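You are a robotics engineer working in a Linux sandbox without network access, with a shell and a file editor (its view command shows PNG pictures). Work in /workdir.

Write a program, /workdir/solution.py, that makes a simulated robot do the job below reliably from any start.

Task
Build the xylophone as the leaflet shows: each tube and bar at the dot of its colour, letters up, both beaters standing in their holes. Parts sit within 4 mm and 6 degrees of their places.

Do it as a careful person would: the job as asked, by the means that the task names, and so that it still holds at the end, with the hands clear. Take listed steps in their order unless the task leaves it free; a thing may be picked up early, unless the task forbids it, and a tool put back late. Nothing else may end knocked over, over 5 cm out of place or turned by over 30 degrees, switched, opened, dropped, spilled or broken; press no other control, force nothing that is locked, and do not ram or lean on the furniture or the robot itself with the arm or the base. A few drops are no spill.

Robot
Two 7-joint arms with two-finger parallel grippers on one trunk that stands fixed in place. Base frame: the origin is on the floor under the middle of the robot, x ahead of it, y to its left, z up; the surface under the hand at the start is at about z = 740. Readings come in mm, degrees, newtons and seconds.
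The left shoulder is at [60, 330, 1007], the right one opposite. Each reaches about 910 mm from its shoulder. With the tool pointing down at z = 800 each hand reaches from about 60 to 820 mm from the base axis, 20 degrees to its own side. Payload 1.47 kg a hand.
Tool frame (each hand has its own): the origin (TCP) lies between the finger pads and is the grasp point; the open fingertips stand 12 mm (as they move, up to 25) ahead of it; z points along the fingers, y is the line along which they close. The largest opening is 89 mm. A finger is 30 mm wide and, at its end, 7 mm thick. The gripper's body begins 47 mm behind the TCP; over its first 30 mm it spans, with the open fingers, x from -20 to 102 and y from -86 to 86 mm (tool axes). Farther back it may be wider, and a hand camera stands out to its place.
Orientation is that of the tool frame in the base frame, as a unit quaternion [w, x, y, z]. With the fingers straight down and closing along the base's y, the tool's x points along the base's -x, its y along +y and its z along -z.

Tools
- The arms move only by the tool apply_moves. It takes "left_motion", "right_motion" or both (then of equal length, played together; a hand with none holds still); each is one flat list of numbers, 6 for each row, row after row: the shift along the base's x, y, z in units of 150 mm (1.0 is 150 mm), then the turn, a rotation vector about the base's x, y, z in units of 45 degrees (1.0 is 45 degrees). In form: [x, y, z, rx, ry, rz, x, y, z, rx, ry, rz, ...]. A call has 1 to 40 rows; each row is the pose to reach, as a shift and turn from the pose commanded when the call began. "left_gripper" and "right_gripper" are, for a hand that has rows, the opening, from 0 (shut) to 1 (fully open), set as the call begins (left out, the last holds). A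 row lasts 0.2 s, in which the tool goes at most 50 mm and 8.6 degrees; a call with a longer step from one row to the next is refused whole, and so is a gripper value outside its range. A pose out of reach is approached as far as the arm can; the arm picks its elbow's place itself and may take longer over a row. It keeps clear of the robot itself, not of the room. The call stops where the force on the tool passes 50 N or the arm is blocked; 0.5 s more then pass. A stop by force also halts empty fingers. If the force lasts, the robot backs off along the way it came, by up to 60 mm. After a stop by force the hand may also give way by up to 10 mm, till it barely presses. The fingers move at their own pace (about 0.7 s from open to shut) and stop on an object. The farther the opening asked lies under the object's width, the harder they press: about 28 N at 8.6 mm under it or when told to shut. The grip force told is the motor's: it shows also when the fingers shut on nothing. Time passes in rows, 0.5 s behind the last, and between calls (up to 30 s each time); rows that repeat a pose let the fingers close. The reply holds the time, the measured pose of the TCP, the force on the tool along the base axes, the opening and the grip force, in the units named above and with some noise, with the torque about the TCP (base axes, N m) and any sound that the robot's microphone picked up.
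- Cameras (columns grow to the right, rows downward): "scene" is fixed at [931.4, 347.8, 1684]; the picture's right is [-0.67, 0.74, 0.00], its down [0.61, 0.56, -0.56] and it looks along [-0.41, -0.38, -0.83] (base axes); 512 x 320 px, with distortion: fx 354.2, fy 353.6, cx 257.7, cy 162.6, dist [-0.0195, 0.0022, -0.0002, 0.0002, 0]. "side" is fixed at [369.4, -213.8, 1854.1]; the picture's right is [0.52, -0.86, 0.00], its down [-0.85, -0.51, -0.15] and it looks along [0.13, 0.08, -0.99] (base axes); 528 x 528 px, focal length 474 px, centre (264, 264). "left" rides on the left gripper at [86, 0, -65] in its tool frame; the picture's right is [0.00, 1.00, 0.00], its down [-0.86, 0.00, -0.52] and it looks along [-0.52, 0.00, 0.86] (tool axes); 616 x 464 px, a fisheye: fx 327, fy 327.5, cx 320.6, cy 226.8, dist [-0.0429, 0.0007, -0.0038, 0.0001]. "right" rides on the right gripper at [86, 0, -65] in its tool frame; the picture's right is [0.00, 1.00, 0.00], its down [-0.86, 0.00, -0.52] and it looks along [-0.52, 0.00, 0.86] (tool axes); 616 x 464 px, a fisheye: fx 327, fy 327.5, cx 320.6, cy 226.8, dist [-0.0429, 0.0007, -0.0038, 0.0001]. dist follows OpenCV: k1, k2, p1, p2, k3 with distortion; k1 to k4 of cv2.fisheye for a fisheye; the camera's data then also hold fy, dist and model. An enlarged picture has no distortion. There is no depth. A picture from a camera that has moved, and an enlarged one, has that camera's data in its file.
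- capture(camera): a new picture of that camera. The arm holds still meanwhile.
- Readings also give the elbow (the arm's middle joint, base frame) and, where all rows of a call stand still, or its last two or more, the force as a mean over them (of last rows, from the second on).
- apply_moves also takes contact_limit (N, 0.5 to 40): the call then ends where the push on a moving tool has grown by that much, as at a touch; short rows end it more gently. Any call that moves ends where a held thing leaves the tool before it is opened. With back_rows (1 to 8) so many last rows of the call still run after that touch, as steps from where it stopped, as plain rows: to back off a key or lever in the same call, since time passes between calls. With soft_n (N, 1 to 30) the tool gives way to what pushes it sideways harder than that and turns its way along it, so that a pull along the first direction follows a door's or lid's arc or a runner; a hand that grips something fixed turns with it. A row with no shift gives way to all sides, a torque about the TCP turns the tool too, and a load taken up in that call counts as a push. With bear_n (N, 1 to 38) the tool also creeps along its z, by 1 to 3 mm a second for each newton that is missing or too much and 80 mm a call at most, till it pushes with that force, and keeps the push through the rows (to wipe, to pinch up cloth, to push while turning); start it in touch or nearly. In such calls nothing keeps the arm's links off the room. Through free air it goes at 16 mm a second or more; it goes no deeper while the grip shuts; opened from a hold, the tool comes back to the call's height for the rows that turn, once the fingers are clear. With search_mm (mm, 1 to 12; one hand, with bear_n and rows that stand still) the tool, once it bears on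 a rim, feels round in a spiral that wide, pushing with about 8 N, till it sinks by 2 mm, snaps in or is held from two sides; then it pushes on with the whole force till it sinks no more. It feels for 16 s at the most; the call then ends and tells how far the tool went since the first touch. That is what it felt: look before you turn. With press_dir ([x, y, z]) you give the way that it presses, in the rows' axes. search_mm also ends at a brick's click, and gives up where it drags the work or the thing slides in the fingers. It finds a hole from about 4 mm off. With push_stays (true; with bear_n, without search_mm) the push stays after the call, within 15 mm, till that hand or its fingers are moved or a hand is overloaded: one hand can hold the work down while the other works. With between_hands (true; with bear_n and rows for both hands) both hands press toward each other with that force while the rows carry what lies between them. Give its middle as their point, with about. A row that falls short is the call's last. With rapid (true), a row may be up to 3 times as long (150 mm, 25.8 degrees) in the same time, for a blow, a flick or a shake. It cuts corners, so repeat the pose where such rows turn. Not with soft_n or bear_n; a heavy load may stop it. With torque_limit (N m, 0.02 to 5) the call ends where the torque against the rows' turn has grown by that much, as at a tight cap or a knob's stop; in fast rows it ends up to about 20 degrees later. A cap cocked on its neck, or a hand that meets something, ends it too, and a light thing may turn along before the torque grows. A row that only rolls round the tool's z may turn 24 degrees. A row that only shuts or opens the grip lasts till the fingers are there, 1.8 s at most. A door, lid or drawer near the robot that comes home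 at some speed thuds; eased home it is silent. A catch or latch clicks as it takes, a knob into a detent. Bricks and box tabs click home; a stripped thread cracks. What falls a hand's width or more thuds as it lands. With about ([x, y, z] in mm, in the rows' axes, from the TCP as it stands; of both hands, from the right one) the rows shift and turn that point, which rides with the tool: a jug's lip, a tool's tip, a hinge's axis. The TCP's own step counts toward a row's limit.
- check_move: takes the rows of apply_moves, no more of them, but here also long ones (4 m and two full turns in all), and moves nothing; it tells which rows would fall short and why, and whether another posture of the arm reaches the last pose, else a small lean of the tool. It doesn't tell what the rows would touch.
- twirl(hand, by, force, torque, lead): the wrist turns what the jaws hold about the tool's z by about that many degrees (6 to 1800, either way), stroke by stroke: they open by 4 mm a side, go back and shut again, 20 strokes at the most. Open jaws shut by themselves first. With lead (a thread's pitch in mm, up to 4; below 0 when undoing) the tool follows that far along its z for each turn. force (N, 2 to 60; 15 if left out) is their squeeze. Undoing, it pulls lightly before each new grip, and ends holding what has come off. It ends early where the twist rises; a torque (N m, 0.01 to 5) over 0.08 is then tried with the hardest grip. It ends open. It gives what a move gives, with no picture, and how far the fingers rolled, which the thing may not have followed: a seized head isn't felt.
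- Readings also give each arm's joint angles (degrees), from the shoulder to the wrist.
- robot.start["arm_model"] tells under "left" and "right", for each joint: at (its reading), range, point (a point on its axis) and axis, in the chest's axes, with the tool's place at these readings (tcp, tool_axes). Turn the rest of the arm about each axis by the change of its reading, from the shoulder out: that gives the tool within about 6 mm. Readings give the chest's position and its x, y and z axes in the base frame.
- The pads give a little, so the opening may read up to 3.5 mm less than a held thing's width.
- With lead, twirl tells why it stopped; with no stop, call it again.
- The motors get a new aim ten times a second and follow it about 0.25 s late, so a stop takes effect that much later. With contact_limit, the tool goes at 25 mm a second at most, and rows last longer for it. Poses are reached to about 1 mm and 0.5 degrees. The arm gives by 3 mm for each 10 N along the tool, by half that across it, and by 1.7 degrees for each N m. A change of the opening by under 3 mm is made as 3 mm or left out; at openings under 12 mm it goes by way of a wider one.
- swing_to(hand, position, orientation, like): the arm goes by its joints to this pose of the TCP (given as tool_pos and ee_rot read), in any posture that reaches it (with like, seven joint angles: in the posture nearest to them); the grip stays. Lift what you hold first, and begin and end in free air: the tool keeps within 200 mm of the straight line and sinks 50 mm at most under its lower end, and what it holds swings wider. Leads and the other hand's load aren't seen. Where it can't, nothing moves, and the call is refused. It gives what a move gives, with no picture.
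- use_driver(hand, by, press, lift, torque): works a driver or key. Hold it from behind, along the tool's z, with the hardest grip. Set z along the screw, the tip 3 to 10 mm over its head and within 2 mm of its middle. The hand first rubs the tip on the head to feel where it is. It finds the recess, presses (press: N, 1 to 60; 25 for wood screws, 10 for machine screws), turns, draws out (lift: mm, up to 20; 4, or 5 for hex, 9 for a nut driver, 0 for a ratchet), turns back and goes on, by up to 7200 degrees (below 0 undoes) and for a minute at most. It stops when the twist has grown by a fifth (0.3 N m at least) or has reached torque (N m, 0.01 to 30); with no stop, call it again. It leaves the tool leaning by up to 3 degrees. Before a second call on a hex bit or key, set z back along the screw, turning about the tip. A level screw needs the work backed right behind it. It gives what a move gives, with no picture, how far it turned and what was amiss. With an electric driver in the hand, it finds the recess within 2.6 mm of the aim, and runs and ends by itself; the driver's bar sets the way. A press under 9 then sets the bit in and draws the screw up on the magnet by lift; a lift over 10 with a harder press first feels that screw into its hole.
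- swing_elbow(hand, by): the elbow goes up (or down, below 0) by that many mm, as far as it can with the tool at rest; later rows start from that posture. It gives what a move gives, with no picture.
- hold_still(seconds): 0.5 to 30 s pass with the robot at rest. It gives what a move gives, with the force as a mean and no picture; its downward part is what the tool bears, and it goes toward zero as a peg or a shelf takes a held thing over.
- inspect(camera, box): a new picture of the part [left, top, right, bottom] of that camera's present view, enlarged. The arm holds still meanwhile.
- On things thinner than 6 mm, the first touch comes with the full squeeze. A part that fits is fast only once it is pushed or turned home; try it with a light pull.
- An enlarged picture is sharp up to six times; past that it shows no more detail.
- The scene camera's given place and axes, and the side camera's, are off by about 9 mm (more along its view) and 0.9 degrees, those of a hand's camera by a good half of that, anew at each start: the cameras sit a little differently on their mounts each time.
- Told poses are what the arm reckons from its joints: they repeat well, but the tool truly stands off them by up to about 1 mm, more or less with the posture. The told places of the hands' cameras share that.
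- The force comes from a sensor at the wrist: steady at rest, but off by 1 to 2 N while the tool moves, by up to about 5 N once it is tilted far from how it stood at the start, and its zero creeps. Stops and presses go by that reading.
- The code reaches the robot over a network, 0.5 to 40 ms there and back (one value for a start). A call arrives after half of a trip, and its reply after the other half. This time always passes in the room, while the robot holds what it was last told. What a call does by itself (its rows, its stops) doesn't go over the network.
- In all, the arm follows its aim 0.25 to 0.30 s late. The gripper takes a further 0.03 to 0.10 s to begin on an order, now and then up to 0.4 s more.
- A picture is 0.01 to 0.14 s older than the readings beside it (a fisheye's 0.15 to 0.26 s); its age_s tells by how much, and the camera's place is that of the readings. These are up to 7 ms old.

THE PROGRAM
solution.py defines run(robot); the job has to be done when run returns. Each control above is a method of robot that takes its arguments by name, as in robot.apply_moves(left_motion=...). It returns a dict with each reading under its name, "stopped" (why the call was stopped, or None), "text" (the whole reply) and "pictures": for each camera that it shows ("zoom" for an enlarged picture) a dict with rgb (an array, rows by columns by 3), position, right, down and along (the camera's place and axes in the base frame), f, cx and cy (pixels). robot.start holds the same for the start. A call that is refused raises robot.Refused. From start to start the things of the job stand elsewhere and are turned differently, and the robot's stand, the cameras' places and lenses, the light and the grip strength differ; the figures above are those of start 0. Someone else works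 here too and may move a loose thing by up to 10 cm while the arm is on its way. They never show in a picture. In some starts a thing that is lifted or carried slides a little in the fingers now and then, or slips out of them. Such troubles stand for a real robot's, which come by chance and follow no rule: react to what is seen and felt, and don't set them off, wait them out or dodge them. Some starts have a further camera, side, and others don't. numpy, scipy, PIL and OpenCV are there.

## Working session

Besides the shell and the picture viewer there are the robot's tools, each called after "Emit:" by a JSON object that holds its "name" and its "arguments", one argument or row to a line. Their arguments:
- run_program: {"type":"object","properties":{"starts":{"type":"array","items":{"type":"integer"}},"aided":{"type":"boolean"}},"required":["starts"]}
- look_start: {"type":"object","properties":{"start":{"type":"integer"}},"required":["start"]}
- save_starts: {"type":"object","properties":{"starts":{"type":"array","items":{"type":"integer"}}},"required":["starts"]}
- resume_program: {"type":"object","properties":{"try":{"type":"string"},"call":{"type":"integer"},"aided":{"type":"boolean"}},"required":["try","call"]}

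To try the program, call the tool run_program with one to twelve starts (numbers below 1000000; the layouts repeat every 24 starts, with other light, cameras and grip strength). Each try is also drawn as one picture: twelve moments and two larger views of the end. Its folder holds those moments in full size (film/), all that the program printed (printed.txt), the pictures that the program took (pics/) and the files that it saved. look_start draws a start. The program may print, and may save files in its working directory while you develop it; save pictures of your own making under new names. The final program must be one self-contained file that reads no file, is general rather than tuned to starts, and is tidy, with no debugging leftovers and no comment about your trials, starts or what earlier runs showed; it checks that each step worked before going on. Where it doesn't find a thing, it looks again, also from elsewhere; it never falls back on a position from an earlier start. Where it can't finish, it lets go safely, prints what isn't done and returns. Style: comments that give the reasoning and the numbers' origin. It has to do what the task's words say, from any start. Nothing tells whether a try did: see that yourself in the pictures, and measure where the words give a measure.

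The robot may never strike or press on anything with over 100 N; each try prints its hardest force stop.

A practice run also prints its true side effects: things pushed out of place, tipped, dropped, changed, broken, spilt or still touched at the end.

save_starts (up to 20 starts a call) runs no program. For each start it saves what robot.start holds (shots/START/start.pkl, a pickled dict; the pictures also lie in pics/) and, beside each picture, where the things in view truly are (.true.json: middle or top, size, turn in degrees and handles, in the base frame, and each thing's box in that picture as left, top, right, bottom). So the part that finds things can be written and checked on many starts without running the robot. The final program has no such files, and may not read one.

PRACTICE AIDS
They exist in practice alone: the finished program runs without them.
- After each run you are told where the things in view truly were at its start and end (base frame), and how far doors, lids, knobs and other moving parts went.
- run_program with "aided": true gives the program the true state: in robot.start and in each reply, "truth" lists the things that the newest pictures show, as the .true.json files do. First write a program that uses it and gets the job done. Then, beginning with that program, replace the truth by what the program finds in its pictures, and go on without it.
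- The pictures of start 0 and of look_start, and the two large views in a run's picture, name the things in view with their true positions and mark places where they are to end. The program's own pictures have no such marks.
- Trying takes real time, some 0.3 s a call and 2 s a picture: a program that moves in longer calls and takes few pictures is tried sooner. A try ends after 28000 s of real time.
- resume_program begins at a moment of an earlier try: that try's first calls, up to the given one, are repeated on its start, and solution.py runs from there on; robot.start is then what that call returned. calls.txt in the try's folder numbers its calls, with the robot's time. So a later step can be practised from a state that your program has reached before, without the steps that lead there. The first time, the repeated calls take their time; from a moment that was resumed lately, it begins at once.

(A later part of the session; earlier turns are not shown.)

```bash
cd /workdir && cat src/h_job.py
```

```text
# ---------------------------------------------------------------- the job

ATTEMPTS = 24       # for each part; a fall may cost three to four
TOUCH = 5           # N; the force reading is off by up to 2 N while the tool moves


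class Job(Scene):
    """Takes the parts to their places one by one."""

    def __init__(self, robot):
        super().__init__(robot)
        self.grip = None        # how the hand at work holds its part
        self.trust = 0.0        # the support of the fit which told that

    # ------------------------------------------------------------ planning

    def places(self, part):
        """Puts in its place, where it may be let go once it is 8 mm in."""
        return [Put(cost, self.frame.T @ part.place @ lean, min(30, part.travel - 8))
                for cost, lean in part.leeway]

    def stands(self, arm, part):
        """Puts on even, open spots of the table, turned so that the next grip comes easily."""
        solids, puts = self.solids(part), []
        here = arm.tool[:3, 3] if part.T is None else part.T[:3, 3]
        costs = (6 * ramp(self.even, 30, 12) + norm(CELLS - here, axis=2) / 150
                 + 6 * ramp(clearance(CELLS[:, :, None] + Z * 20, solids, 130), 130, 30))
        costs[(ROOM.distance(CELLS) > -20) | (CELLS[..., 0] > HANDY)] = np.inf
        for spot in part.stood:
            costs += 6 * (norm(CELLS - spot, axis=2) < 70)
        for _ in range(6):
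            best = np.unravel_index(costs.argmin(), costs.shape)
            spot, facing = CELLS[best], heading(arm.shoulder - CELLS[best])
            for cost, attitude in part.stands:
                rest = part.resting(attitude, TABLE + 5)
                for yaw in part.yaws(rest, 30):
                    T = pose(spot * [1, 1, 0]) @ turn(Z, yaw) @ rest
                    points = part.points(T)
                    free = clearance(points, solids)
                    if free > 12 and ROOM.distance(points).max() < 0:
                        askew = abs(abs(wrap(yaw - facing)) - 70) / 30 * (rest[2, 2] < 0.1)
                        cells = ((points - CELLS[0, 0])[:, :2] / CELL).astype(int)
                        rough = 6 * ramp(self.even[tuple(cells.T)], 12, 0).mean()
                        puts.append(Put(costs[best] + cost + askew + rough + 4 * ramp(free, 60, 12), T, 14))
            costs[norm(CELLS - spot, axis=2) < 70] = np.inf
        return puts

    def plan(self, part):
        """Directly to its place if one grip serves at both ends. Else it is set down for a new
        grip, and if there is no room for any grip, it is dragged."""
        lowest = part.points(part.T)[:, 2].min()
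        solids, at_put = self.obstacles(part, lowest), self.obstacles(part)
        arms = [self.left, self.right][::1 if part.T[1, 3] > -60 else -1]

        def examine(cost, option, bound):
            arm, grip, puts = option
            pick = best_pick(arm, part, grip, solids, bound - cost)
            put = pick and best_put(arm, pick.tool, part, grip, puts, at_put, bound - cost - pick.cost)
            return put and pick._replace(cost=cost + pick.cost + put.cost,
                                         stands=None if puts is places else puts)

        def directly():
            # To line a part up, the camera has to look down on it, and between the fingers.
            sighted = [g for g in grips if g.span > 10
                       and angle(apply(inv(g.T), CAMERA) - part.leads.mean(0), Z) < 50]
            return cheapest([(grip.cost + 6 * (arm is arms[1]), (arm, grip, places))
                             for arm in arms for grip in sighted], examine)

        def by_a_stand(arm):
            stands = self.stands(arm, part)
            return cheapest([(grip.cost, (arm, grip, stands)) for grip in grips], examine)

        def by_a_drag():
            on_table = lowest < DECK - 60
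            return on_table and (best_drag(arms[0], part, solids) or best_drag(arms[1], part, solids))

        grips, places = part.grips(), self.places(part)
        # Something unknown may be in the fingers' way, so every fourth try is a drag.
        plan = (part.fumbles % 4 == 3 and by_a_drag() or directly() or by_a_stand(arms[0])
                or by_a_stand(arms[1]) or by_a_drag())
        if not plan:
            part.lose(part.T[:3, 3])
            raise Setback("no hand has room and reach to take it")
        return plan

    # ------------------------------------------------------------ taking a part

    def look_from(self, hover, plan, part):
        """Measures the part from the hover. From there it may be hidden, or at the picture's
        edge; so if it isn't clear, a look from straight above is taken too."""
        self.travel(plan.arm, hover, plan.opening)
        known = part.T
        mark = self.look_closely(self.arm.look(), part)
        if mark < SURE and not part.seated:
            seen, part.T = part.T, known
            view = self.look_at(apply(known, part.middle), 200, arm=plan.arm)
            if self.look_closely(view, part) < mark and not part.seated:
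                part.T = seen
            self.travel(plan.arm, hover, plan.opening)

    def approach(self, part):
        """Brings a hand over the part and returns the plan, or None if the part is in its place.

        The part may be moved while the arm is on its way, so the last look comes last.
        """
        seen_from = None
        for attempt in range(8):
            if part.T is None:
                self.search(part)
            if part.seated:
                return None
            plan, before = self.plan(part), apply(part.T, part.middle)
            hover = plan.arm.within_reach(backed(plan.tool, HOVER))
            if seen_from is not None and plan.arm is self.arm and norm(gap(seen_from, hover)) < 18:
                return plan
            self.look_from(hover, plan, part)
            seen_from = None if part.T is None else hover
            if part.T is None:
                part.missed.append(plan.tool)
            # In a tight spot each look may favour another grip, and one of them has to be tried.
            elif attempt > 2 and not part.seated and norm(apply(part.T, part.middle) - before) < 6:
                return plan._replace(tool=pose(apply(part.T, part.middle) - before) @ plan.tool)
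        raise Setback("it couldn't be seen clearly")

    def pick(self, part, plan):
        arm = self.arm
        part.missed.append(plan.tool)
        part.fumbles += 1
        # A lying beater is thin, and a picture tells its height badly; so the table is felt for.
        feel = 12 * (part in self.beaters and part.T[2, 2] < 0.5)
        touched = arm.move(backed(plan.tool, 40), backed(plan.tool, -feel), step=5, opening=plan.opening,
                           contact_limit=TOUCH + 1)
        off = gap(plan.tool, arm.tool)[:3]
        if off[2] > 4 or norm(off) > 4 + feel:
            raise Setback("the fingers met something on the way down")
        if touched:         # the tips come forward as they shut
            self.go(raised(arm.tool, 2))
        arm.set_fingers(0)
        # Taken askew, it may only turn once it is lifted.
        if not arm.holds or not -8 < arm.width - plan.grip.span < max(8, plan.opening - plan.grip.span - 16):
            raise Setback(f"the fingers shut to {arm.width:.0f} mm, not {plan.grip.span:.0f}")
        # The fingers centre the part between them.
        astray = (inv(arm.tool) @ plan.tool @ plan.grip.T - plan.grip.T)[:3, 3]
        self.grip, self.trust = plan.grip._replace(T=pose(astray * [1, 0, 1]) @ plan.grip.T), 0.0
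        part.missed.pop()
        part.fumbles = 0
        part.lose(part.T[:3, 3])
        self.go(raised(arm.tool, part.lift), step=15)

    def drag(self, part, plan):
        """The pads hold better than the table, so the part comes along under the fingertips."""
        arm = self.arm
        part.fumbles = 0
        arm.set_fingers(0)
        self.go(backed(plan.tool, 14))
        # Something low may be in its way, so this drag isn't to be tried twice.
        part.stood += [apply(part.T, part.middle) + plan.drag * t for t in (0, 1)]
        if not arm.move(raised(plan.tool, -14), step=2, contact_limit=TOUCH):
            raise Setback("the fingertips didn't meet it")
        self.go(pose(plan.drag) @ arm.tool, step=5, bear_n=6, press_dir=[0, 0, -1])
        part.T = pose(plan.drag) @ part.T
        self.go(backed(arm.tool, HOVER))

    # ------------------------------------------------------------ with the part in hand

    def feel_hold(self):
        if not self.arm.holds:
            raise Setback("it slipped out of the fingers")

    def refit(self, view, shape, play, pivot, slides):
        """The shape's fit where the held part was or, if that is poor, where it may have slid to.

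        The slides are shifts, and turns about the pivot, in the tool's axes.
        """
        tool = self.arm.tool

        def fit(guess, slack=play):
            return Fit(view, shape, tool @ guess, slack, 3, axes=tool[:3, :3])

        # Without clear signs, as with a tube's floor in the shade, it is taken not to have turned.
        best, unturned = fit(self.grip.T), fit(self.grip.T, [*play[:3], 0.25, 0.25, 0.25])
        if unturned.support > best.support - 0.02:
            best = unturned
        if best.support < SURE:
            other = best
            for slide in sorted(slides, key=norm):
                slid = fit(nudge(pose(pivot), slide) @ pose(-pivot) @ self.grip.T)
                other = max(other, slid, key=lambda f: f.support)
                if other.support > 0.93:
                    break
            if other.support > best.support + 0.08:
                best = other
        return best if best.support > 0.55 else None

    def measure_grip(self, view, part):
        """Where the part is in the fingers now. It can only slide and turn between the pads."""
        shape, turns = (part.ball, [0]) if part in self.beaters else (part, np.arange(-30, 31, 5))
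        slides = [*grid(np.arange(-12, 13, 6), [0], [-5, 0, 5, 10], [0], turns, [0]),
                  *grid([-6, 0, 6], [0], [0, 6], [0], np.arange(-90, 91, 5), [0])]
        fit = self.refit(view, shape, part.play, Z * 17, slides)
        if fit is None:
            raise Setback("it isn't seen well in the fingers")
        # A small change that is seen less clearly comes from edges behind the part.
        held = inv(self.arm.tool) @ fit.T
        if fit.support > self.trust - 0.03 or norm(gap(self.grip.T, held)) > 2.5:
            self.grip, self.trust = self.grip._replace(T=held), fit.support

    def measure_tip(self, view, beater):
        """A beater's tip and its socket are a mere 9 pixels wide, so the picture is enlarged."""
        close = self.arm.enlarge(view, apply(self.arm.tool @ self.grip.T, beater.leads[0]))
        # It may have stood a little aslant when it was taken, and swung between the pads since.
        aslant = unit(np.cross(Y, self.grip.T[:3, 2]))
        for shape, swing, turns in ((beater.shaft, 0.05, np.outer(np.arange(-6, 6.1, 1), aslant)),
                                    (beater.tip, 2, np.outer(np.arange(-24, 24.1, 1.5), Y))):
            fit = self.refit(close, shape, [0.01, 0.01, 0.01, 1, swing, 1], self.grip.T[:3, 3],
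                             np.hstack([0 * turns, turns]))
            if fit:
                self.grip = self.grip._replace(T=inv(self.arm.tool) @ fit.T)
        socket = self.frame.T @ pose(Frame.SOCKETS[beater.slot])
        shaft = cylinder(self.arm.tool @ self.grip.T, 2, -beater.length, 0)
        fit = Fit(close, self.frame.socket, socket, [4, 4, 0.01, 1, 1, 1], 6, [shaft])
        if fit.support > 0.65:
            self.set_frame(pose(gap(socket, fit.T)[:3]) @ self.frame.T)

    def steer(self, goal, **options):
        """Takes the held part straight to that pose. Returns whether it touched something."""
        T = goal @ inv(self.grip.T)
        stopped = self.arm.move(T, **options)
        self.feel_hold()
        if not stopped and norm(gap(self.arm.tool, T)[:3]) > 5:
            raise Setback("the arm doesn't reach there")
        return bool(stopped)

    def choose_put(self, part, puts):
        put = best_put(self.arm, self.arm.tool, part, self.grip, puts, self.obstacles(part))
        if put is None:
            raise Setback("it can't be put there as it is held")
        return put

    def hover(self, part, put, offset):
        """Carries the part to so far from the put and measures it there."""
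        T = put.goal @ inv(self.grip.T)
        over = self.arm.within_reach(pose(offset) @ T)
        # Till it has been seen in the fingers, it may have swung down between the pads.
        points = part.points(self.grip.T)
        droop = norm(points, axis=1).max() + (points @ over[2, :3]).min()
        self.carry(over, part.solids(self.grip.T), 0 if self.trust else droop)
        self.feel_hold()
        if norm(gap(self.arm.tool, over)[:3]) > 5:
            part.missed.append(T)
            raise Setback("the arm doesn't reach there")
        view = self.arm.look()
        self.measure_grip(view, part)
        return view

    def line_up(self, part, offset):
        """Holds the part so far from where it enters, and measures it and the frame in one
        picture. Returns the put."""
        put = self.choose_put(part, self.places(part))
        for _ in range(4):
            shift = self.frame.T[:3, :3] @ (offset + Z * part.travel)
            view = self.hover(part, put, shift)
            if not self.follow_frame(view, part.solids(self.arm.tool @ self.grip.T)):
                self.go(self.arm.within_reach(raised(self.arm.tool, 130)))
                fit = self.spot_frame(self.arm.look(), part.solids(self.arm.tool @ self.grip.T))
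                if fit is None:
                    raise Setback("the frame isn't seen where it was")
                self.set_frame(fit.T)
            elif part in self.beaters:
                self.measure_tip(view, part)
            put = self.choose_put(part, self.places(part))
            if norm(gap(self.arm.tool @ self.grip.T, pose(shift) @ put.goal)) < 4 + offset[2] / 3:
                break
        return put

    def insert(self, part):
        """Tries gently to enter, each time where the hole most likely is after the misses so far.

        The arm lands up to 0.5 mm off its aim, which is most of the clearance. A miss may turn
        the part in the fingers, so it is measured anew each time.
        """
        spots = grid(np.arange(-6, 6.1, 0.5), np.arange(-6, 6.1, 0.5), [0]) * part.clearance
        odds = None
        for _ in range(12):
            self.line_up(part, part.lookout)
            put = self.line_up(part, Z * 10)
            if odds is None:    # if it has turned between the pads unseen, it is far off along them
                off, across = norm(spots, axis=1) / part.clearance, spots @ self.arm.tool[:3, 1] / part.clearance
                odds = np.exp(-(off / 2) ** 2) + 0.4 * np.exp(-(off / 6) ** 2 - across ** 2)
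            entry = raised(put.goal, part.travel)
            aim = pose(spots[odds.argmax()]) @ entry
            self.steer(raised(aim, 7))
            self.steer(raised(aim, 4))
            if not self.steer(raised(aim, -8), step=1.5, contact_limit=TOUCH):
                # On from where it went in. Should it bind, it slides home once it is let go.
                # A beater's tip may have passed beside the frame, so the hole's bottom is felt for.
                T, feel = self.arm.tool @ self.grip.T, 10 * (part in self.beaters and put.drop == 0)
                down = raised(T, put.goal[2, 3] + put.drop - feel - T[2, 3])
                if not self.steer(down, step=4, contact_limit=TOUCH + 1) and feel:
                    raise Setback("its tip has missed the frame")
                self.let_go(part)
                self.check(self.arm.look(), part)
                if not part.seated:
                    raise Setback("it isn't seen in its place")
                return
            tried = (apply(self.arm.tool @ self.grip.T, part.leads) - apply(entry, part.leads)).mean(0)
            odds *= 0.5 + ramp(norm((spots - tried)[:, :2], axis=1) / part.clearance, 0.5, 1.5)
            self.trust = 0.0
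            self.steer(raised(aim, 20))
        raise Setback("it doesn't go in")

    def set_down(self, part, stands):
        """Sets the held part on the table, or as gently as can be right where it is."""
        arm = self.arm
        with contextlib.suppress(Setback):
            self.hover(part, self.choose_put(part, stands), Z * 45)
            goal = self.choose_put(part, stands).goal
            self.carry(raised(goal, 15) @ inv(self.grip.T), part.solids(self.grip.T))
        self.feel_hold()
        down = raised(arm.tool, TABLE - 6 - part.points(arm.tool @ self.grip.T)[:, 2].min())
        arm.move(arm.within_reach(down), step=3, contact_limit=TOUCH)
        self.feel_hold()
        self.let_go(part)
        part.stood.append(apply(part.T, part.middle))

    def let_go(self, part):
        arm = self.arm
        part.T, self.grip = arm.tool @ self.grip.T, None
        arm.set_fingers(max(arm.width + SLACKEN + 1, 14))       # the opening reads a little low in a hold
        self.go(backed(arm.tool, 28), step=10)
        self.go(arm.within_reach(backed(arm.tool, 30)))

    def recover(self, part):
        """After a setback: leaves the hand empty and in free air."""
        arm = self.arm
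        if self.grip and arm.holds:
            self.trust = 0.0
            with contextlib.suppress(Setback):
                return self.set_down(part, self.stands(arm, part))
        if self.grip:
            part.lose((arm.tool @ self.grip.T)[:3, 3])
            self.grip = None
        if arm:
            arm.set_fingers(max(arm.width + SLACKEN, 36))
            arm.move(arm.within_reach(backed(arm.tool, HOVER)))

    # ------------------------------------------------------------ the whole

    def install(self, part):
        """Works on the part till it is seen in its place, or three approaches in a row fail."""
        fruitless, upset = 0, False
        for _ in range(ATTEMPTS):
            if part.seated or fruitless == 3:
                return
            fruitless += 1
            try:
                if upset:
                    self.review_frame()
                    upset = False
                plan = self.approach(part)
                fruitless = 0
                if plan is None:
                    return
                if plan.grip is None:
                    self.drag(part, plan)
                    continue
                self.pick(part, plan)
                if plan.stands:
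                    self.set_down(part, plan.stands)
                else:
                    self.insert(part)
            except Setback as setback:
                print(f"{part.name}: {setback}")
                if isinstance(setback, Lost):
                    return
                self.recover(part)
                upset = True

    def inspect(self):
        """A last look at all that shows from above; the tubes were checked before they were covered."""
        self.review_frame()
        for parts in (self.bars[:3], self.bars[3:], self.beaters):
            view = self.look_at(apply(self.frame.T, np.mean([p.place[:3, 3] for p in parts], 0)), 230, 20)
            for part in parts:
                if part.seated:
                    self.check(view, part)

    def build(self):
        for arm in (self.left, self.right):
            arm.swing(arm.home)
        self.calibrate_camera(self.right)
        self.survey(self.right, self.bars, ((540, -300), (720, -300)))
        self.calibrate_camera(self.left)
        self.survey(self.left, self.tubes + self.beaters, ((500, 170), (500, 360), (690, 280)))
        self.note_board()
        for _ in range(2):
            for part in self.parts:
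                if part not in self.bars or self.tubes[part.slot].seated:      # a bar covers its hole
                    self.install(part)
            self.inspect()
            if all(part.seated for part in self.parts):
                break


def run(robot):
    job = Job(robot)
    for step in (job.build, job.park):
        try:
            step()
        except Setback as setback:
            print(setback)
    missing = [part.name for part in job.parts if not part.seated]
    print("Not in place: " + ", ".join(missing) if missing else "The xylophone is built.")
```

```bash
cd /workdir && cat src/b_view.py src/c_frame.py
```

```text
# ---------------------------------------------------------------- pictures

COLOURS = ("red", "orange", "yellow", "green", "blue", "purple")
# Middle and half-width of each paint's hue, and the saturation from which it begins to count
# and counts fully. Orange and yellow lie next to the wood, so they must be more saturated.
PAINT = {"red": (3, 15, 0.15, 0.35), "orange": (26, 13, 0.45, 0.62), "yellow": (51, 14, 0.22, 0.48),
         "green": (130, 40, 0.10, 0.25), "blue": (215, 20, 0.16, 0.32),
         "purple": (275, 28, 0.12, 0.28)}
# What an edge looks like on the way out: any change, brighter, much darker, or the paint ends.
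ANY, BRIGHTER, STARK, PAINT_ENDS = range(4)


class View:
    """One picture of a hand camera, with the camera's corrected place."""

    def __init__(self, picture, mount, white, screens=()):
        axes = np.stack([picture["right"], picture["down"], picture["along"]], 1)
        self.told = pose(picture["position"], Rotation.from_matrix(axes).as_matrix())
        self.T = self.told @ nudge(np.eye(4), mount)
        self.eye = self.T[:3, 3]
        self.focal = np.array([picture["f"], picture.get("fy", picture["f"])])
        self.centre = np.array([picture["cx"], picture["cy"]])
        self.fisheye = picture["dist"] if picture.get("model") == "fisheye" else None
        self.rgb = picture["rgb"].astype(np.float32) / 255 / np.float32(white)
        self.screens = list(screens)        # the own fingers, which hide a part of the picture
        self.maps = {"rgb": self.rgb,
                     "hsv": cv2.cvtColor(cv2.GaussianBlur(self.rgb, (0, 0), 0.8), cv2.COLOR_RGB2HSV)}

    def project(self, points):
        c = (points - self.eye) @ self.T[:3, :3]
        side = np.hypot(c[..., 0], c[..., 1]) + 1e-9
        theta = np.arctan2(side, c[..., 2])
        if self.fisheye is None:
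            radius = np.tan(np.minimum(theta, 1.4))
        else:
            radius = theta * np.polyval([*self.fisheye[::-1], 1], np.minimum(theta, 1.3) ** 2)
        return c[..., :2] * (radius / side)[..., None] * self.focal + self.centre

    def inside(self, uv, border=3):
        """In the picture, and in the circle that the fisheye lights (about 57 degrees)."""
        size = np.array(self.rgb.shape[1::-1])
        ok = ((uv > border) & (uv < size - 1 - border)).all(-1)
        if self.fisheye is not None:
            ok &= norm((uv - self.centre) / self.focal, axis=-1) < 0.96
        return ok

    def sees(self, points, screens=()):
        return (self.inside(self.project(points))
                & ~hidden(self.eye, points, [*self.screens, *screens], 2.0))

    def map(self, name):
        """A picture that tells, from 0 to 1, how much each pixel looks like the named stuff."""
        if name not in self.maps:
            hue, saturation, value = cv2.split(self.map("hsv"))
            bright = value / np.percentile(value, 80)
            if name == "dark":      # grey or black, and darker than what lies round it
                against = value / (cv2.dilate(value, np.ones((61, 61))) + 0.02)
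                result = ramp(against, 0.68, 0.45) * ramp(saturation * against, 0.20, 0.10)
            elif name == "uneven":  # near an edge; grain and noise stay below 0.05
                soft = np.sqrt(cv2.GaussianBlur(self.rgb, (0, 0), 1.5))
                result = ramp(cv2.morphologyEx(soft, cv2.MORPH_GRADIENT, np.ones((5, 5))).max(2), 0, 0.1)
            elif name == "wood":    # pale where the light is strong, unlike the dark floor
                result = (ramp(np.abs(hue - 38), 26, 16) * ramp(saturation, 0.06, 0.16)
                          * ramp(bright, 0.4, 0.65))
                result = np.maximum(result, 0.7 * ramp(value, 0.90, 0.97))
            else:
                middle, width, low, high = PAINT[name]
                suits, glare = ramp(np.abs(wrap(hue - middle)), width, width / 2), 0
                if name == "yellow":    # glare turns this paint quite white
                    glare = 0.4 * ramp(value, 0.85, 0.95) * ramp(saturation, 0.3, 0.2)
                if name == "orange":    # and this one pale, but brighter than any wood
                    glare = 0.5 * suits * ramp(value, 0.8, 0.9) * ramp(bright, 1.25, 1.45)
                    # In the shade, wood reaches a saturation of 0.75 and the paint 0.85 and more.
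                    # In the light, wood has a hue above 33 and the paint, however pale, below 31.
                    lit = ramp(bright, 0.65, 1.0)
                    saturation = saturation - 0.25 * (1 - lit) + 0.25 * lit * ramp(hue, 34, 26)
                result = np.maximum(glare, suits * ramp(saturation, low, high) * ramp(bright, 0.08, 0.2))
            self.maps[name] = result.astype(np.float32)
        return self.maps[name]

    def sample(self, name, uv):
        """The named map at pixels given as rows by columns by 2."""
        return cv2.remap(self.map(name), uv.astype(np.float32), None, cv2.INTER_LINEAR)

    def share(self, name, points, screens=()):
        """The mean of a map over those of the points that are in sight (0 if none is)."""
        points = points[self.sees(points, screens)]
        return float(self.sample(name, self.project(points)[None]).mean()) if len(points) else 0.0


def white_of(rgb):
    """The camera's colour cast, taken from the grey table and the white leaflet."""
    pixels = rgb.reshape(-1, 3)[::7].astype(float)
    white = np.ones(3)
    for tolerance in (0.3, 0.15, 0.1):
        high, low = (pixels / white).max(1), (pixels / white).min(1)
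        grey = pixels[(high > 60) & (high < 235) & (high - low < tolerance * high)]
        if len(grey) > 100:
            white = np.median(grey / grey.mean(1, keepdims=True), 0)
    return white


# A shape has edges, as seen from a given eye, and may have a paint. The edges are rows of:
# point, direction along the edge, direction outward, look.
Shape = namedtuple("Shape", "edges paint")


def line(a, b, outward, look, step=5.0):
    a, b = np.asarray(a, float), np.asarray(b, float)
    n = max(2, int(norm(b - a) / step))
    points = a + (b - a) * ((np.arange(n) + 0.5) / n)[:, None]
    return np.hstack([points, np.tile([*unit(b - a), *outward, look], (n, 1))])


def arc(centre, radius, look, n, middle=0.0, span=360.0):
    a = np.radians(middle + span * ((np.arange(n) + 0.5) / n - 0.5))
    outward = np.stack([np.cos(a), np.sin(a), np.zeros(n)], 1)
    return np.hstack([centre + radius * outward, np.cross(Z, outward), outward,
                      np.full((n, 1), look)])


def flanks(eye, radius, z0, z1, look, step=3.0):
    """The two lines along which the eye sees a cylinder about the z axis end."""
    spread = np.degrees(np.arccos(radius / max(radius, norm(eye[:2]))))
    sides = [turn(Z, heading(eye) + s * spread)[:3, 0] for s in (1, -1)]
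    return np.vstack([line(radius * n + Z * z0, radius * n + Z * z1, n, look, step) for n in sides])


def placed_edges(T, edges):
    turned = edges[:, 3:9].reshape(-1, 3) @ T[:3, :3].T
    return np.hstack([apply(T, edges[:, :3]), turned.reshape(-1, 6), edges[:, 9:]])


def match_edges(view, edges, paint, reach):
    """Looks across each model edge, reach pixels each way, for the step that suits it best.

    Returns the pixels found, the directions looked in, and how clear each step is (0 to 1).
    """
    points, look = edges[:, :3], edges[:, 9:]
    uv = view.project(points)
    along = unit(view.project(points + 0.2 * edges[:, 3:6]) - uv)
    across = along[:, ::-1] * [1, -1]
    across *= np.where(((view.project(points + 0.2 * edges[:, 6:9]) - uv) * across).sum(1) < 0,
                       -1, 1)[:, None]
    steps = np.arange(-reach - 1, reach + 1.01, 0.5)
    ray = uv[:, None] + steps[None, :, None] * across[:, None]
    rgb = sum(view.sample("rgb", ray + k * along[:, None]) for k in (-1, 0, 1)) / 3
    change = np.sqrt(rgb[:, 4:]) - np.sqrt(rgb[:, :-4])     # the root lifts edges in the shade
    ray, steps = ray[:, 2:-2], steps[2:-2]
    strength, plain = norm(change, axis=2), norm(rgb[:, 4:] - rgb[:, :-4], axis=2)
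    rises = change.sum(2) > 0
    suits = np.where(look == BRIGHTER, rises, np.where(look == STARK, ~rises * ramp(plain, 0.07, 0.16), 1))
    if paint:
        # Glare can bleach the paint, so a step without it still counts for a little.
        drop = (view.sample(paint, ray - 2.5 * across[:, None])
                - view.sample(paint, ray + 2.5 * across[:, None]))
        suits = np.where(look == PAINT_ENDS, np.clip(0.3 + drop, 0.05, 1), suits)
    peak = np.zeros(strength.shape, bool)
    peak[:, 1:-1] = (strength[:, 1:-1] >= strength[:, :-2]) & (strength[:, 1:-1] > strength[:, 2:])
    worth = peak * suits * strength / (strength + 0.12)
    best = (worth * np.exp(-(steps / reach) ** 2)).argmax(1)
    # The root also shifts an edge toward its dark side, so its place comes from the plain values.
    rows = np.arange(len(best))
    near = np.clip(best[:, None] + np.arange(-2, 3), 1, len(steps) - 2)
    top = near[rows, plain[rows[:, None], near].argmax(1)]
    a, b, c = (plain[rows, top + k] for k in (-1, 0, 1))
    offset = steps[top] + np.clip(0.25 * (a - c) / np.minimum(a - 2 * b + c, -1e-6), -0.25, 0.25)
    return uv + offset[:, None] * across, across, ramp(worth[rows, best], 0.04, 0.25)


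class Fit:
    """A shape's pose, refined on the edges of one picture.

    slack holds how far the guess may be off (three shifts and three turns, along the given
    axes); reach is how far, in mm, the edges are looked for at first. support is the share of
    the visible edges that were found where the fitted shape puts them.
    """

    def __init__(self, view, shape, guess, slack, reach=4.0, screens=(), axes=np.eye(3)):
        self.view, self.T, self.support, self.count = view, guess, 0.0, 0
        prior = np.kron(np.eye(2), axes.T) / np.asarray(slack, float)[:, None]
        scale = view.focal[0] / norm(guess[:3, 3] - view.eye)
        for width in np.geomspace(max(3.0, reach * scale), 2.5, 5).round()[[0, 0, 1, 2, 2, 3, 4, 4]]:
            local = shape.edges(apply(inv(self.T), view.eye))
            local = local[view.sees(apply(self.T, local[:, :3]), screens)]
            if len(local) < 12:
                return
            self.points = local[:, :3]
            self.found, self.across, self.clear = match_edges(
                view, placed_edges(self.T, local), shape.paint, width)
            for _ in range(3):
                self.improve(guess, prior, width / 4)
        self.count = len(local)
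        self.support = float((self.clear * (np.abs(self.misfit(self.T)) < 1.2)).mean())

    def misfit(self, T):
        return ((self.view.project(apply(T, self.points)) - self.found) * self.across).sum(1)

    def improve(self, guess, prior, outlier):
        """One Gauss-Newton step. Neighbouring samples err alike, hence a whole pixel as error."""
        error = self.misfit(self.T)
        slope = np.stack([self.misfit(nudge(self.T, d)) - error for d in np.eye(6) * 0.01], 1) * 100
        weight = np.sqrt(self.clear) / (1 + (error / outlier) ** 2)
        A = np.vstack([slope * weight[:, None], prior])
        b = np.r_[error * weight, prior @ gap(guess, self.T)]
        self.T = nudge(self.T, -np.linalg.lstsq(A, b, rcond=None)[0])


def scan(view, layers, centre, radius, yaws, cell, count, screens=()):
    """Slides and turns a template over the picture, as seen from above.

    A layer is (map's name, points, weight); the points' x and y count from the thing's origin
    and their z is the height in the room. Points out of sight score a fixed 0.3, so a thing
    that is partly hidden can still win. Returns the best places as (score, x, y, yaw).
    """
    n = int(radius / cell)
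    pad = int(max(norm(points[:, :2], axis=1).max() for _, points, _ in layers) / cell) + 2
    ticks = np.arange(-n - pad, n + pad + 1) * cell
    plans, taps = {}, []
    for name, points, weight in layers:
        for point in points:
            key = (name, 3 * round(point[2] / 3))
            if key not in plans:
                plane = grid(ticks + centre[0], ticks + centre[1], [key[1]])
                uv = view.project(plane).reshape(len(ticks), -1, 2)
                seen = view.sees(plane, screens).reshape(len(ticks), -1)
                plan = np.where(seen, view.sample(name, uv), 0.3).astype(np.float32)
                plans[key] = cv2.GaussianBlur(plan, (0, 0), 0.6)
            taps.append((plans[key], point, np.float32(weight / len(points))))
    spots = np.array([point for _, point, _ in taps])
    size = 2 * n + 1
    scores = np.zeros((len(yaws), size, size), np.float32)
    for score, yaw in zip(scores, yaws):
        cells = (apply(turn(Z, yaw), spots)[:, :2] / cell).round().astype(int) + pad
        for (plan, _, weight), (i, j) in zip(taps, cells):
            score += weight * plan[i:i + size, j:j + size]
    best = []
    for _ in range(count):
        k, i, j = np.unravel_index(scores.argmax(), scores.shape)
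        best.append((float(scores[k, i, j]), centre[0] + (i - n) * cell, centre[1] + (j - n) * cell,
                     float(yaws[k])))
        near = int(15 / cell)
        alike = np.abs(wrap(np.asarray(yaws) - yaws[k])) < 25
        scores[alike, max(0, i - near):i + near + 1, max(0, j - near):j + near + 1] = -9
    return best


# ---------------------------------------------------------------- the frame

# The sizes of the frame and the parts were measured in calibrated pictures of the hand cameras.
TABLE = 740.0
DECK = TABLE + 98.0


class Frame:
    """Origin: the middle of the deck's top; x runs from the red end to the beaters' block."""

    paint = None
    HALF_LENGTH, HALF_WIDTH = 170.0, 70.0
    SLOT_X = -138.0 + 46.0 * np.arange(6)
    PIN_Y = 53.0 - 2.8 * np.arange(6)           # the rails run through the pins
    RAIL_TOP, FELT, PIN_TOP = 20.0, 2.0, 42.0
    HOLE_RADIUS, DOT_Y = 14.0, -64.5
    SOCKETS = np.array([[147.0, 35.0, 0.0], [147.0, -35.0, 0.0]])
    SOCKET_RADIUS, SOCKET_DEPTH = 4.2, 47.5

    def __init__(self):
        self.T = None
        slope = heading([self.SLOT_X[5] - self.SLOT_X[0], self.PIN_Y[5] - self.PIN_Y[0]])
        self.rails = [pose((-24, s * 46.06, 0)) @ turn(Z, s * slope) for s in (1, -1)]
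        self.socket = Shape(lambda eye: arc(0 * Z, self.SOCKET_RADIUS, BRIGHTER, 60), None)

    def rail_solids(self, T):
        return [Solid(T @ rail, (-138, -5, 0), (138, 5, self.RAIL_TOP)) for rail in self.rails]

    def pin_solids(self, T, slots=range(6)):
        return [cylinder(T @ pose((self.SLOT_X[i], s * self.PIN_Y[i], 0)), 2, self.RAIL_TOP,
                         self.PIN_TOP) for i in slots for s in (1, -1)]

    def solids(self, T):
        body = Solid(T, (-self.HALF_LENGTH, -self.HALF_WIDTH, TABLE - DECK),
                     (self.HALF_LENGTH, self.HALF_WIDTH, 0))
        return [body, *self.rail_solids(T), *self.pin_solids(T)]

    def edges(self, eye):
        a, b = self.HALF_LENGTH, self.HALF_WIDTH
        flat = [line((-a, s * b, 0), (a, s * b, 0), s * Y, ANY) for s in (1, -1)]
        flat += [line((s * a, -b, 0), (s * a, b, 0), s * X, ANY) for s in (1, -1)]
        flat += [arc(X * x, self.HOLE_RADIUS, BRIGHTER, 20) for x in self.SLOT_X]
        flat += [arc((x, self.DOT_Y, 0), 5, ANY, 8) for x in self.SLOT_X]
        flat += [arc(socket, self.SOCKET_RADIUS, BRIGHTER, 16) for socket in self.SOCKETS]
        flat += [line((-155, -58.8, 0), (114, -58.8, 0), Y, BRIGHTER),
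                 line((115, -69, 0), (115, -60, 0), X, BRIGHTER, 2)]
        flat = np.vstack(flat)
        edges = [flat[~hidden(eye, flat[:, :3], self.rail_solids(np.eye(4)), 1.2)]]
        for rail in self.rails:
            seen_from = apply(inv(rail), eye)
            for out, a, b, step in ((Y, (-135, 5), (135, 5), 6), (-Y, (-135, -5), (135, -5), 6),
                                    (X, (138, -4), (138, 4), 2), (-X, (-138, -4), (-138, 4), 2)):
                # On the side that faces the eye, the dark felt ends at its lower edge.
                z = self.RAIL_TOP - self.FELT * ((seen_from - (*a, 0)) @ out > 0)
                edges.append(placed_edges(rail, line((*a, z), (*b, z), out, BRIGHTER, step)))
        return np.vstack(edges)

    def template(self, bars):
        """Wood with dark rails and a dark strip; bars are the slots whose bars lie on it."""
        def bare(points):
            covered = (np.abs(points[:, :1] - self.SLOT_X[list(bars)]) < 20).any(1)
            return points[~covered] + Z * DECK

        wood = bare(np.vstack([grid(np.arange(-160, 115, 23), [-22, 22, 64], [0]),
                               grid([128, 145, 162], [-60, -15, 15, 60], [0])]))
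        dark = bare(np.vstack([*(apply(rail, grid(np.arange(-135, 136, 11.5), [0], [self.RAIL_TOP]))
                                 for rail in self.rails),
                               grid(self.SLOT_X[:5] + 23, [self.DOT_Y], [0])]))
        around = bare(np.vstack([grid([-180, 180], [-50, 0, 50], [0]),
                                 grid(np.arange(-150, 160, 50), [-80, 80], [0])]))
        layers = [("wood", wood, 1.0), ("dark", dark, 1.0), ("wood", dark, -0.5),
                  ("wood", around, -0.3)]
        return layers + [(COLOURS[i], grid([self.SLOT_X[i] - 9, self.SLOT_X[i] + 9], [-60, -25, 25, 60],
                                           [DECK + 34]), 0.2) for i in bars]


class Board:
    """The tubes and beaters come on it. Origin: on the table, between the beaters' holes."""

    paint = "wood"
    FRONT, HALF_WIDTH, THICK = -245.0, 80.0, 15.0
    BLOCK = np.array([25.0, HALF_WIDTH, 45.0])      # holds the beaters, 80 mm apart

    def __init__(self):
        self.block, self.slab = [], []      # its two solids, once it is found

    def put(self, T):
        self.block = [Solid(T, self.BLOCK * [-1, -1, 0], self.BLOCK)]
        self.slab = [Solid(T, (self.FRONT, -self.HALF_WIDTH, 0), (0, self.HALF_WIDTH, self.THICK))]

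    def level(self, point):
        """The height of the board or the table under the point."""
        return TABLE + self.THICK * (clearance(np.array([[*point[:2], TABLE + 5]]), self.slab) < 0)

    def edges(self, eye):
        a, b = self.FRONT, self.HALF_WIDTH
        edges = []
        for out, start, end in ((Y, (a, b), (-40, b)), (-Y, (a, -b), (-40, -b)), (-X, (a, -b), (a, b))):
            z = self.THICK * ((eye - (*start, 0)) @ out < 0)        # the outline, of top or wall
            edges.append(line((*start, z), (*end, z), out, PAINT_ENDS))
        return np.vstack(edges)


def calibrate(fits):
    """The camera's mount error and the frame's pose, from fits of the frame seen from all round.

    Returns both, and how far the worst fit is then off, in units of the expected error.
    """
    def frame_pose(x):
        return pose((x[6], x[7], DECK)) @ turn(Z, x[8])

    def misfits(x):
        mount = nudge(np.eye(4), x[:6])
        gaps = [gap(frame_pose(x), fit.view.told @ mount @ inv(fit.view.T) @ fit.T) for fit in fits]
        return np.ravel(np.divide(gaps, [1, 1, 1.5, 0.3, 0.3, 0.15]))       # mostly the arm's errors

    start = np.r_[np.zeros(6), fits[0].T[:2, 3], heading(fits[0].T[:3, 0])]
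    # The mount itself is told to about 5 mm and 0.4 degrees along each axis.
    x = least_squares(lambda x: np.r_[misfits(x), x[:3] / 5, x[3:6] / 0.4], start).x
    return x[:6], frame_pose(x), np.abs(misfits(x)).max()
```

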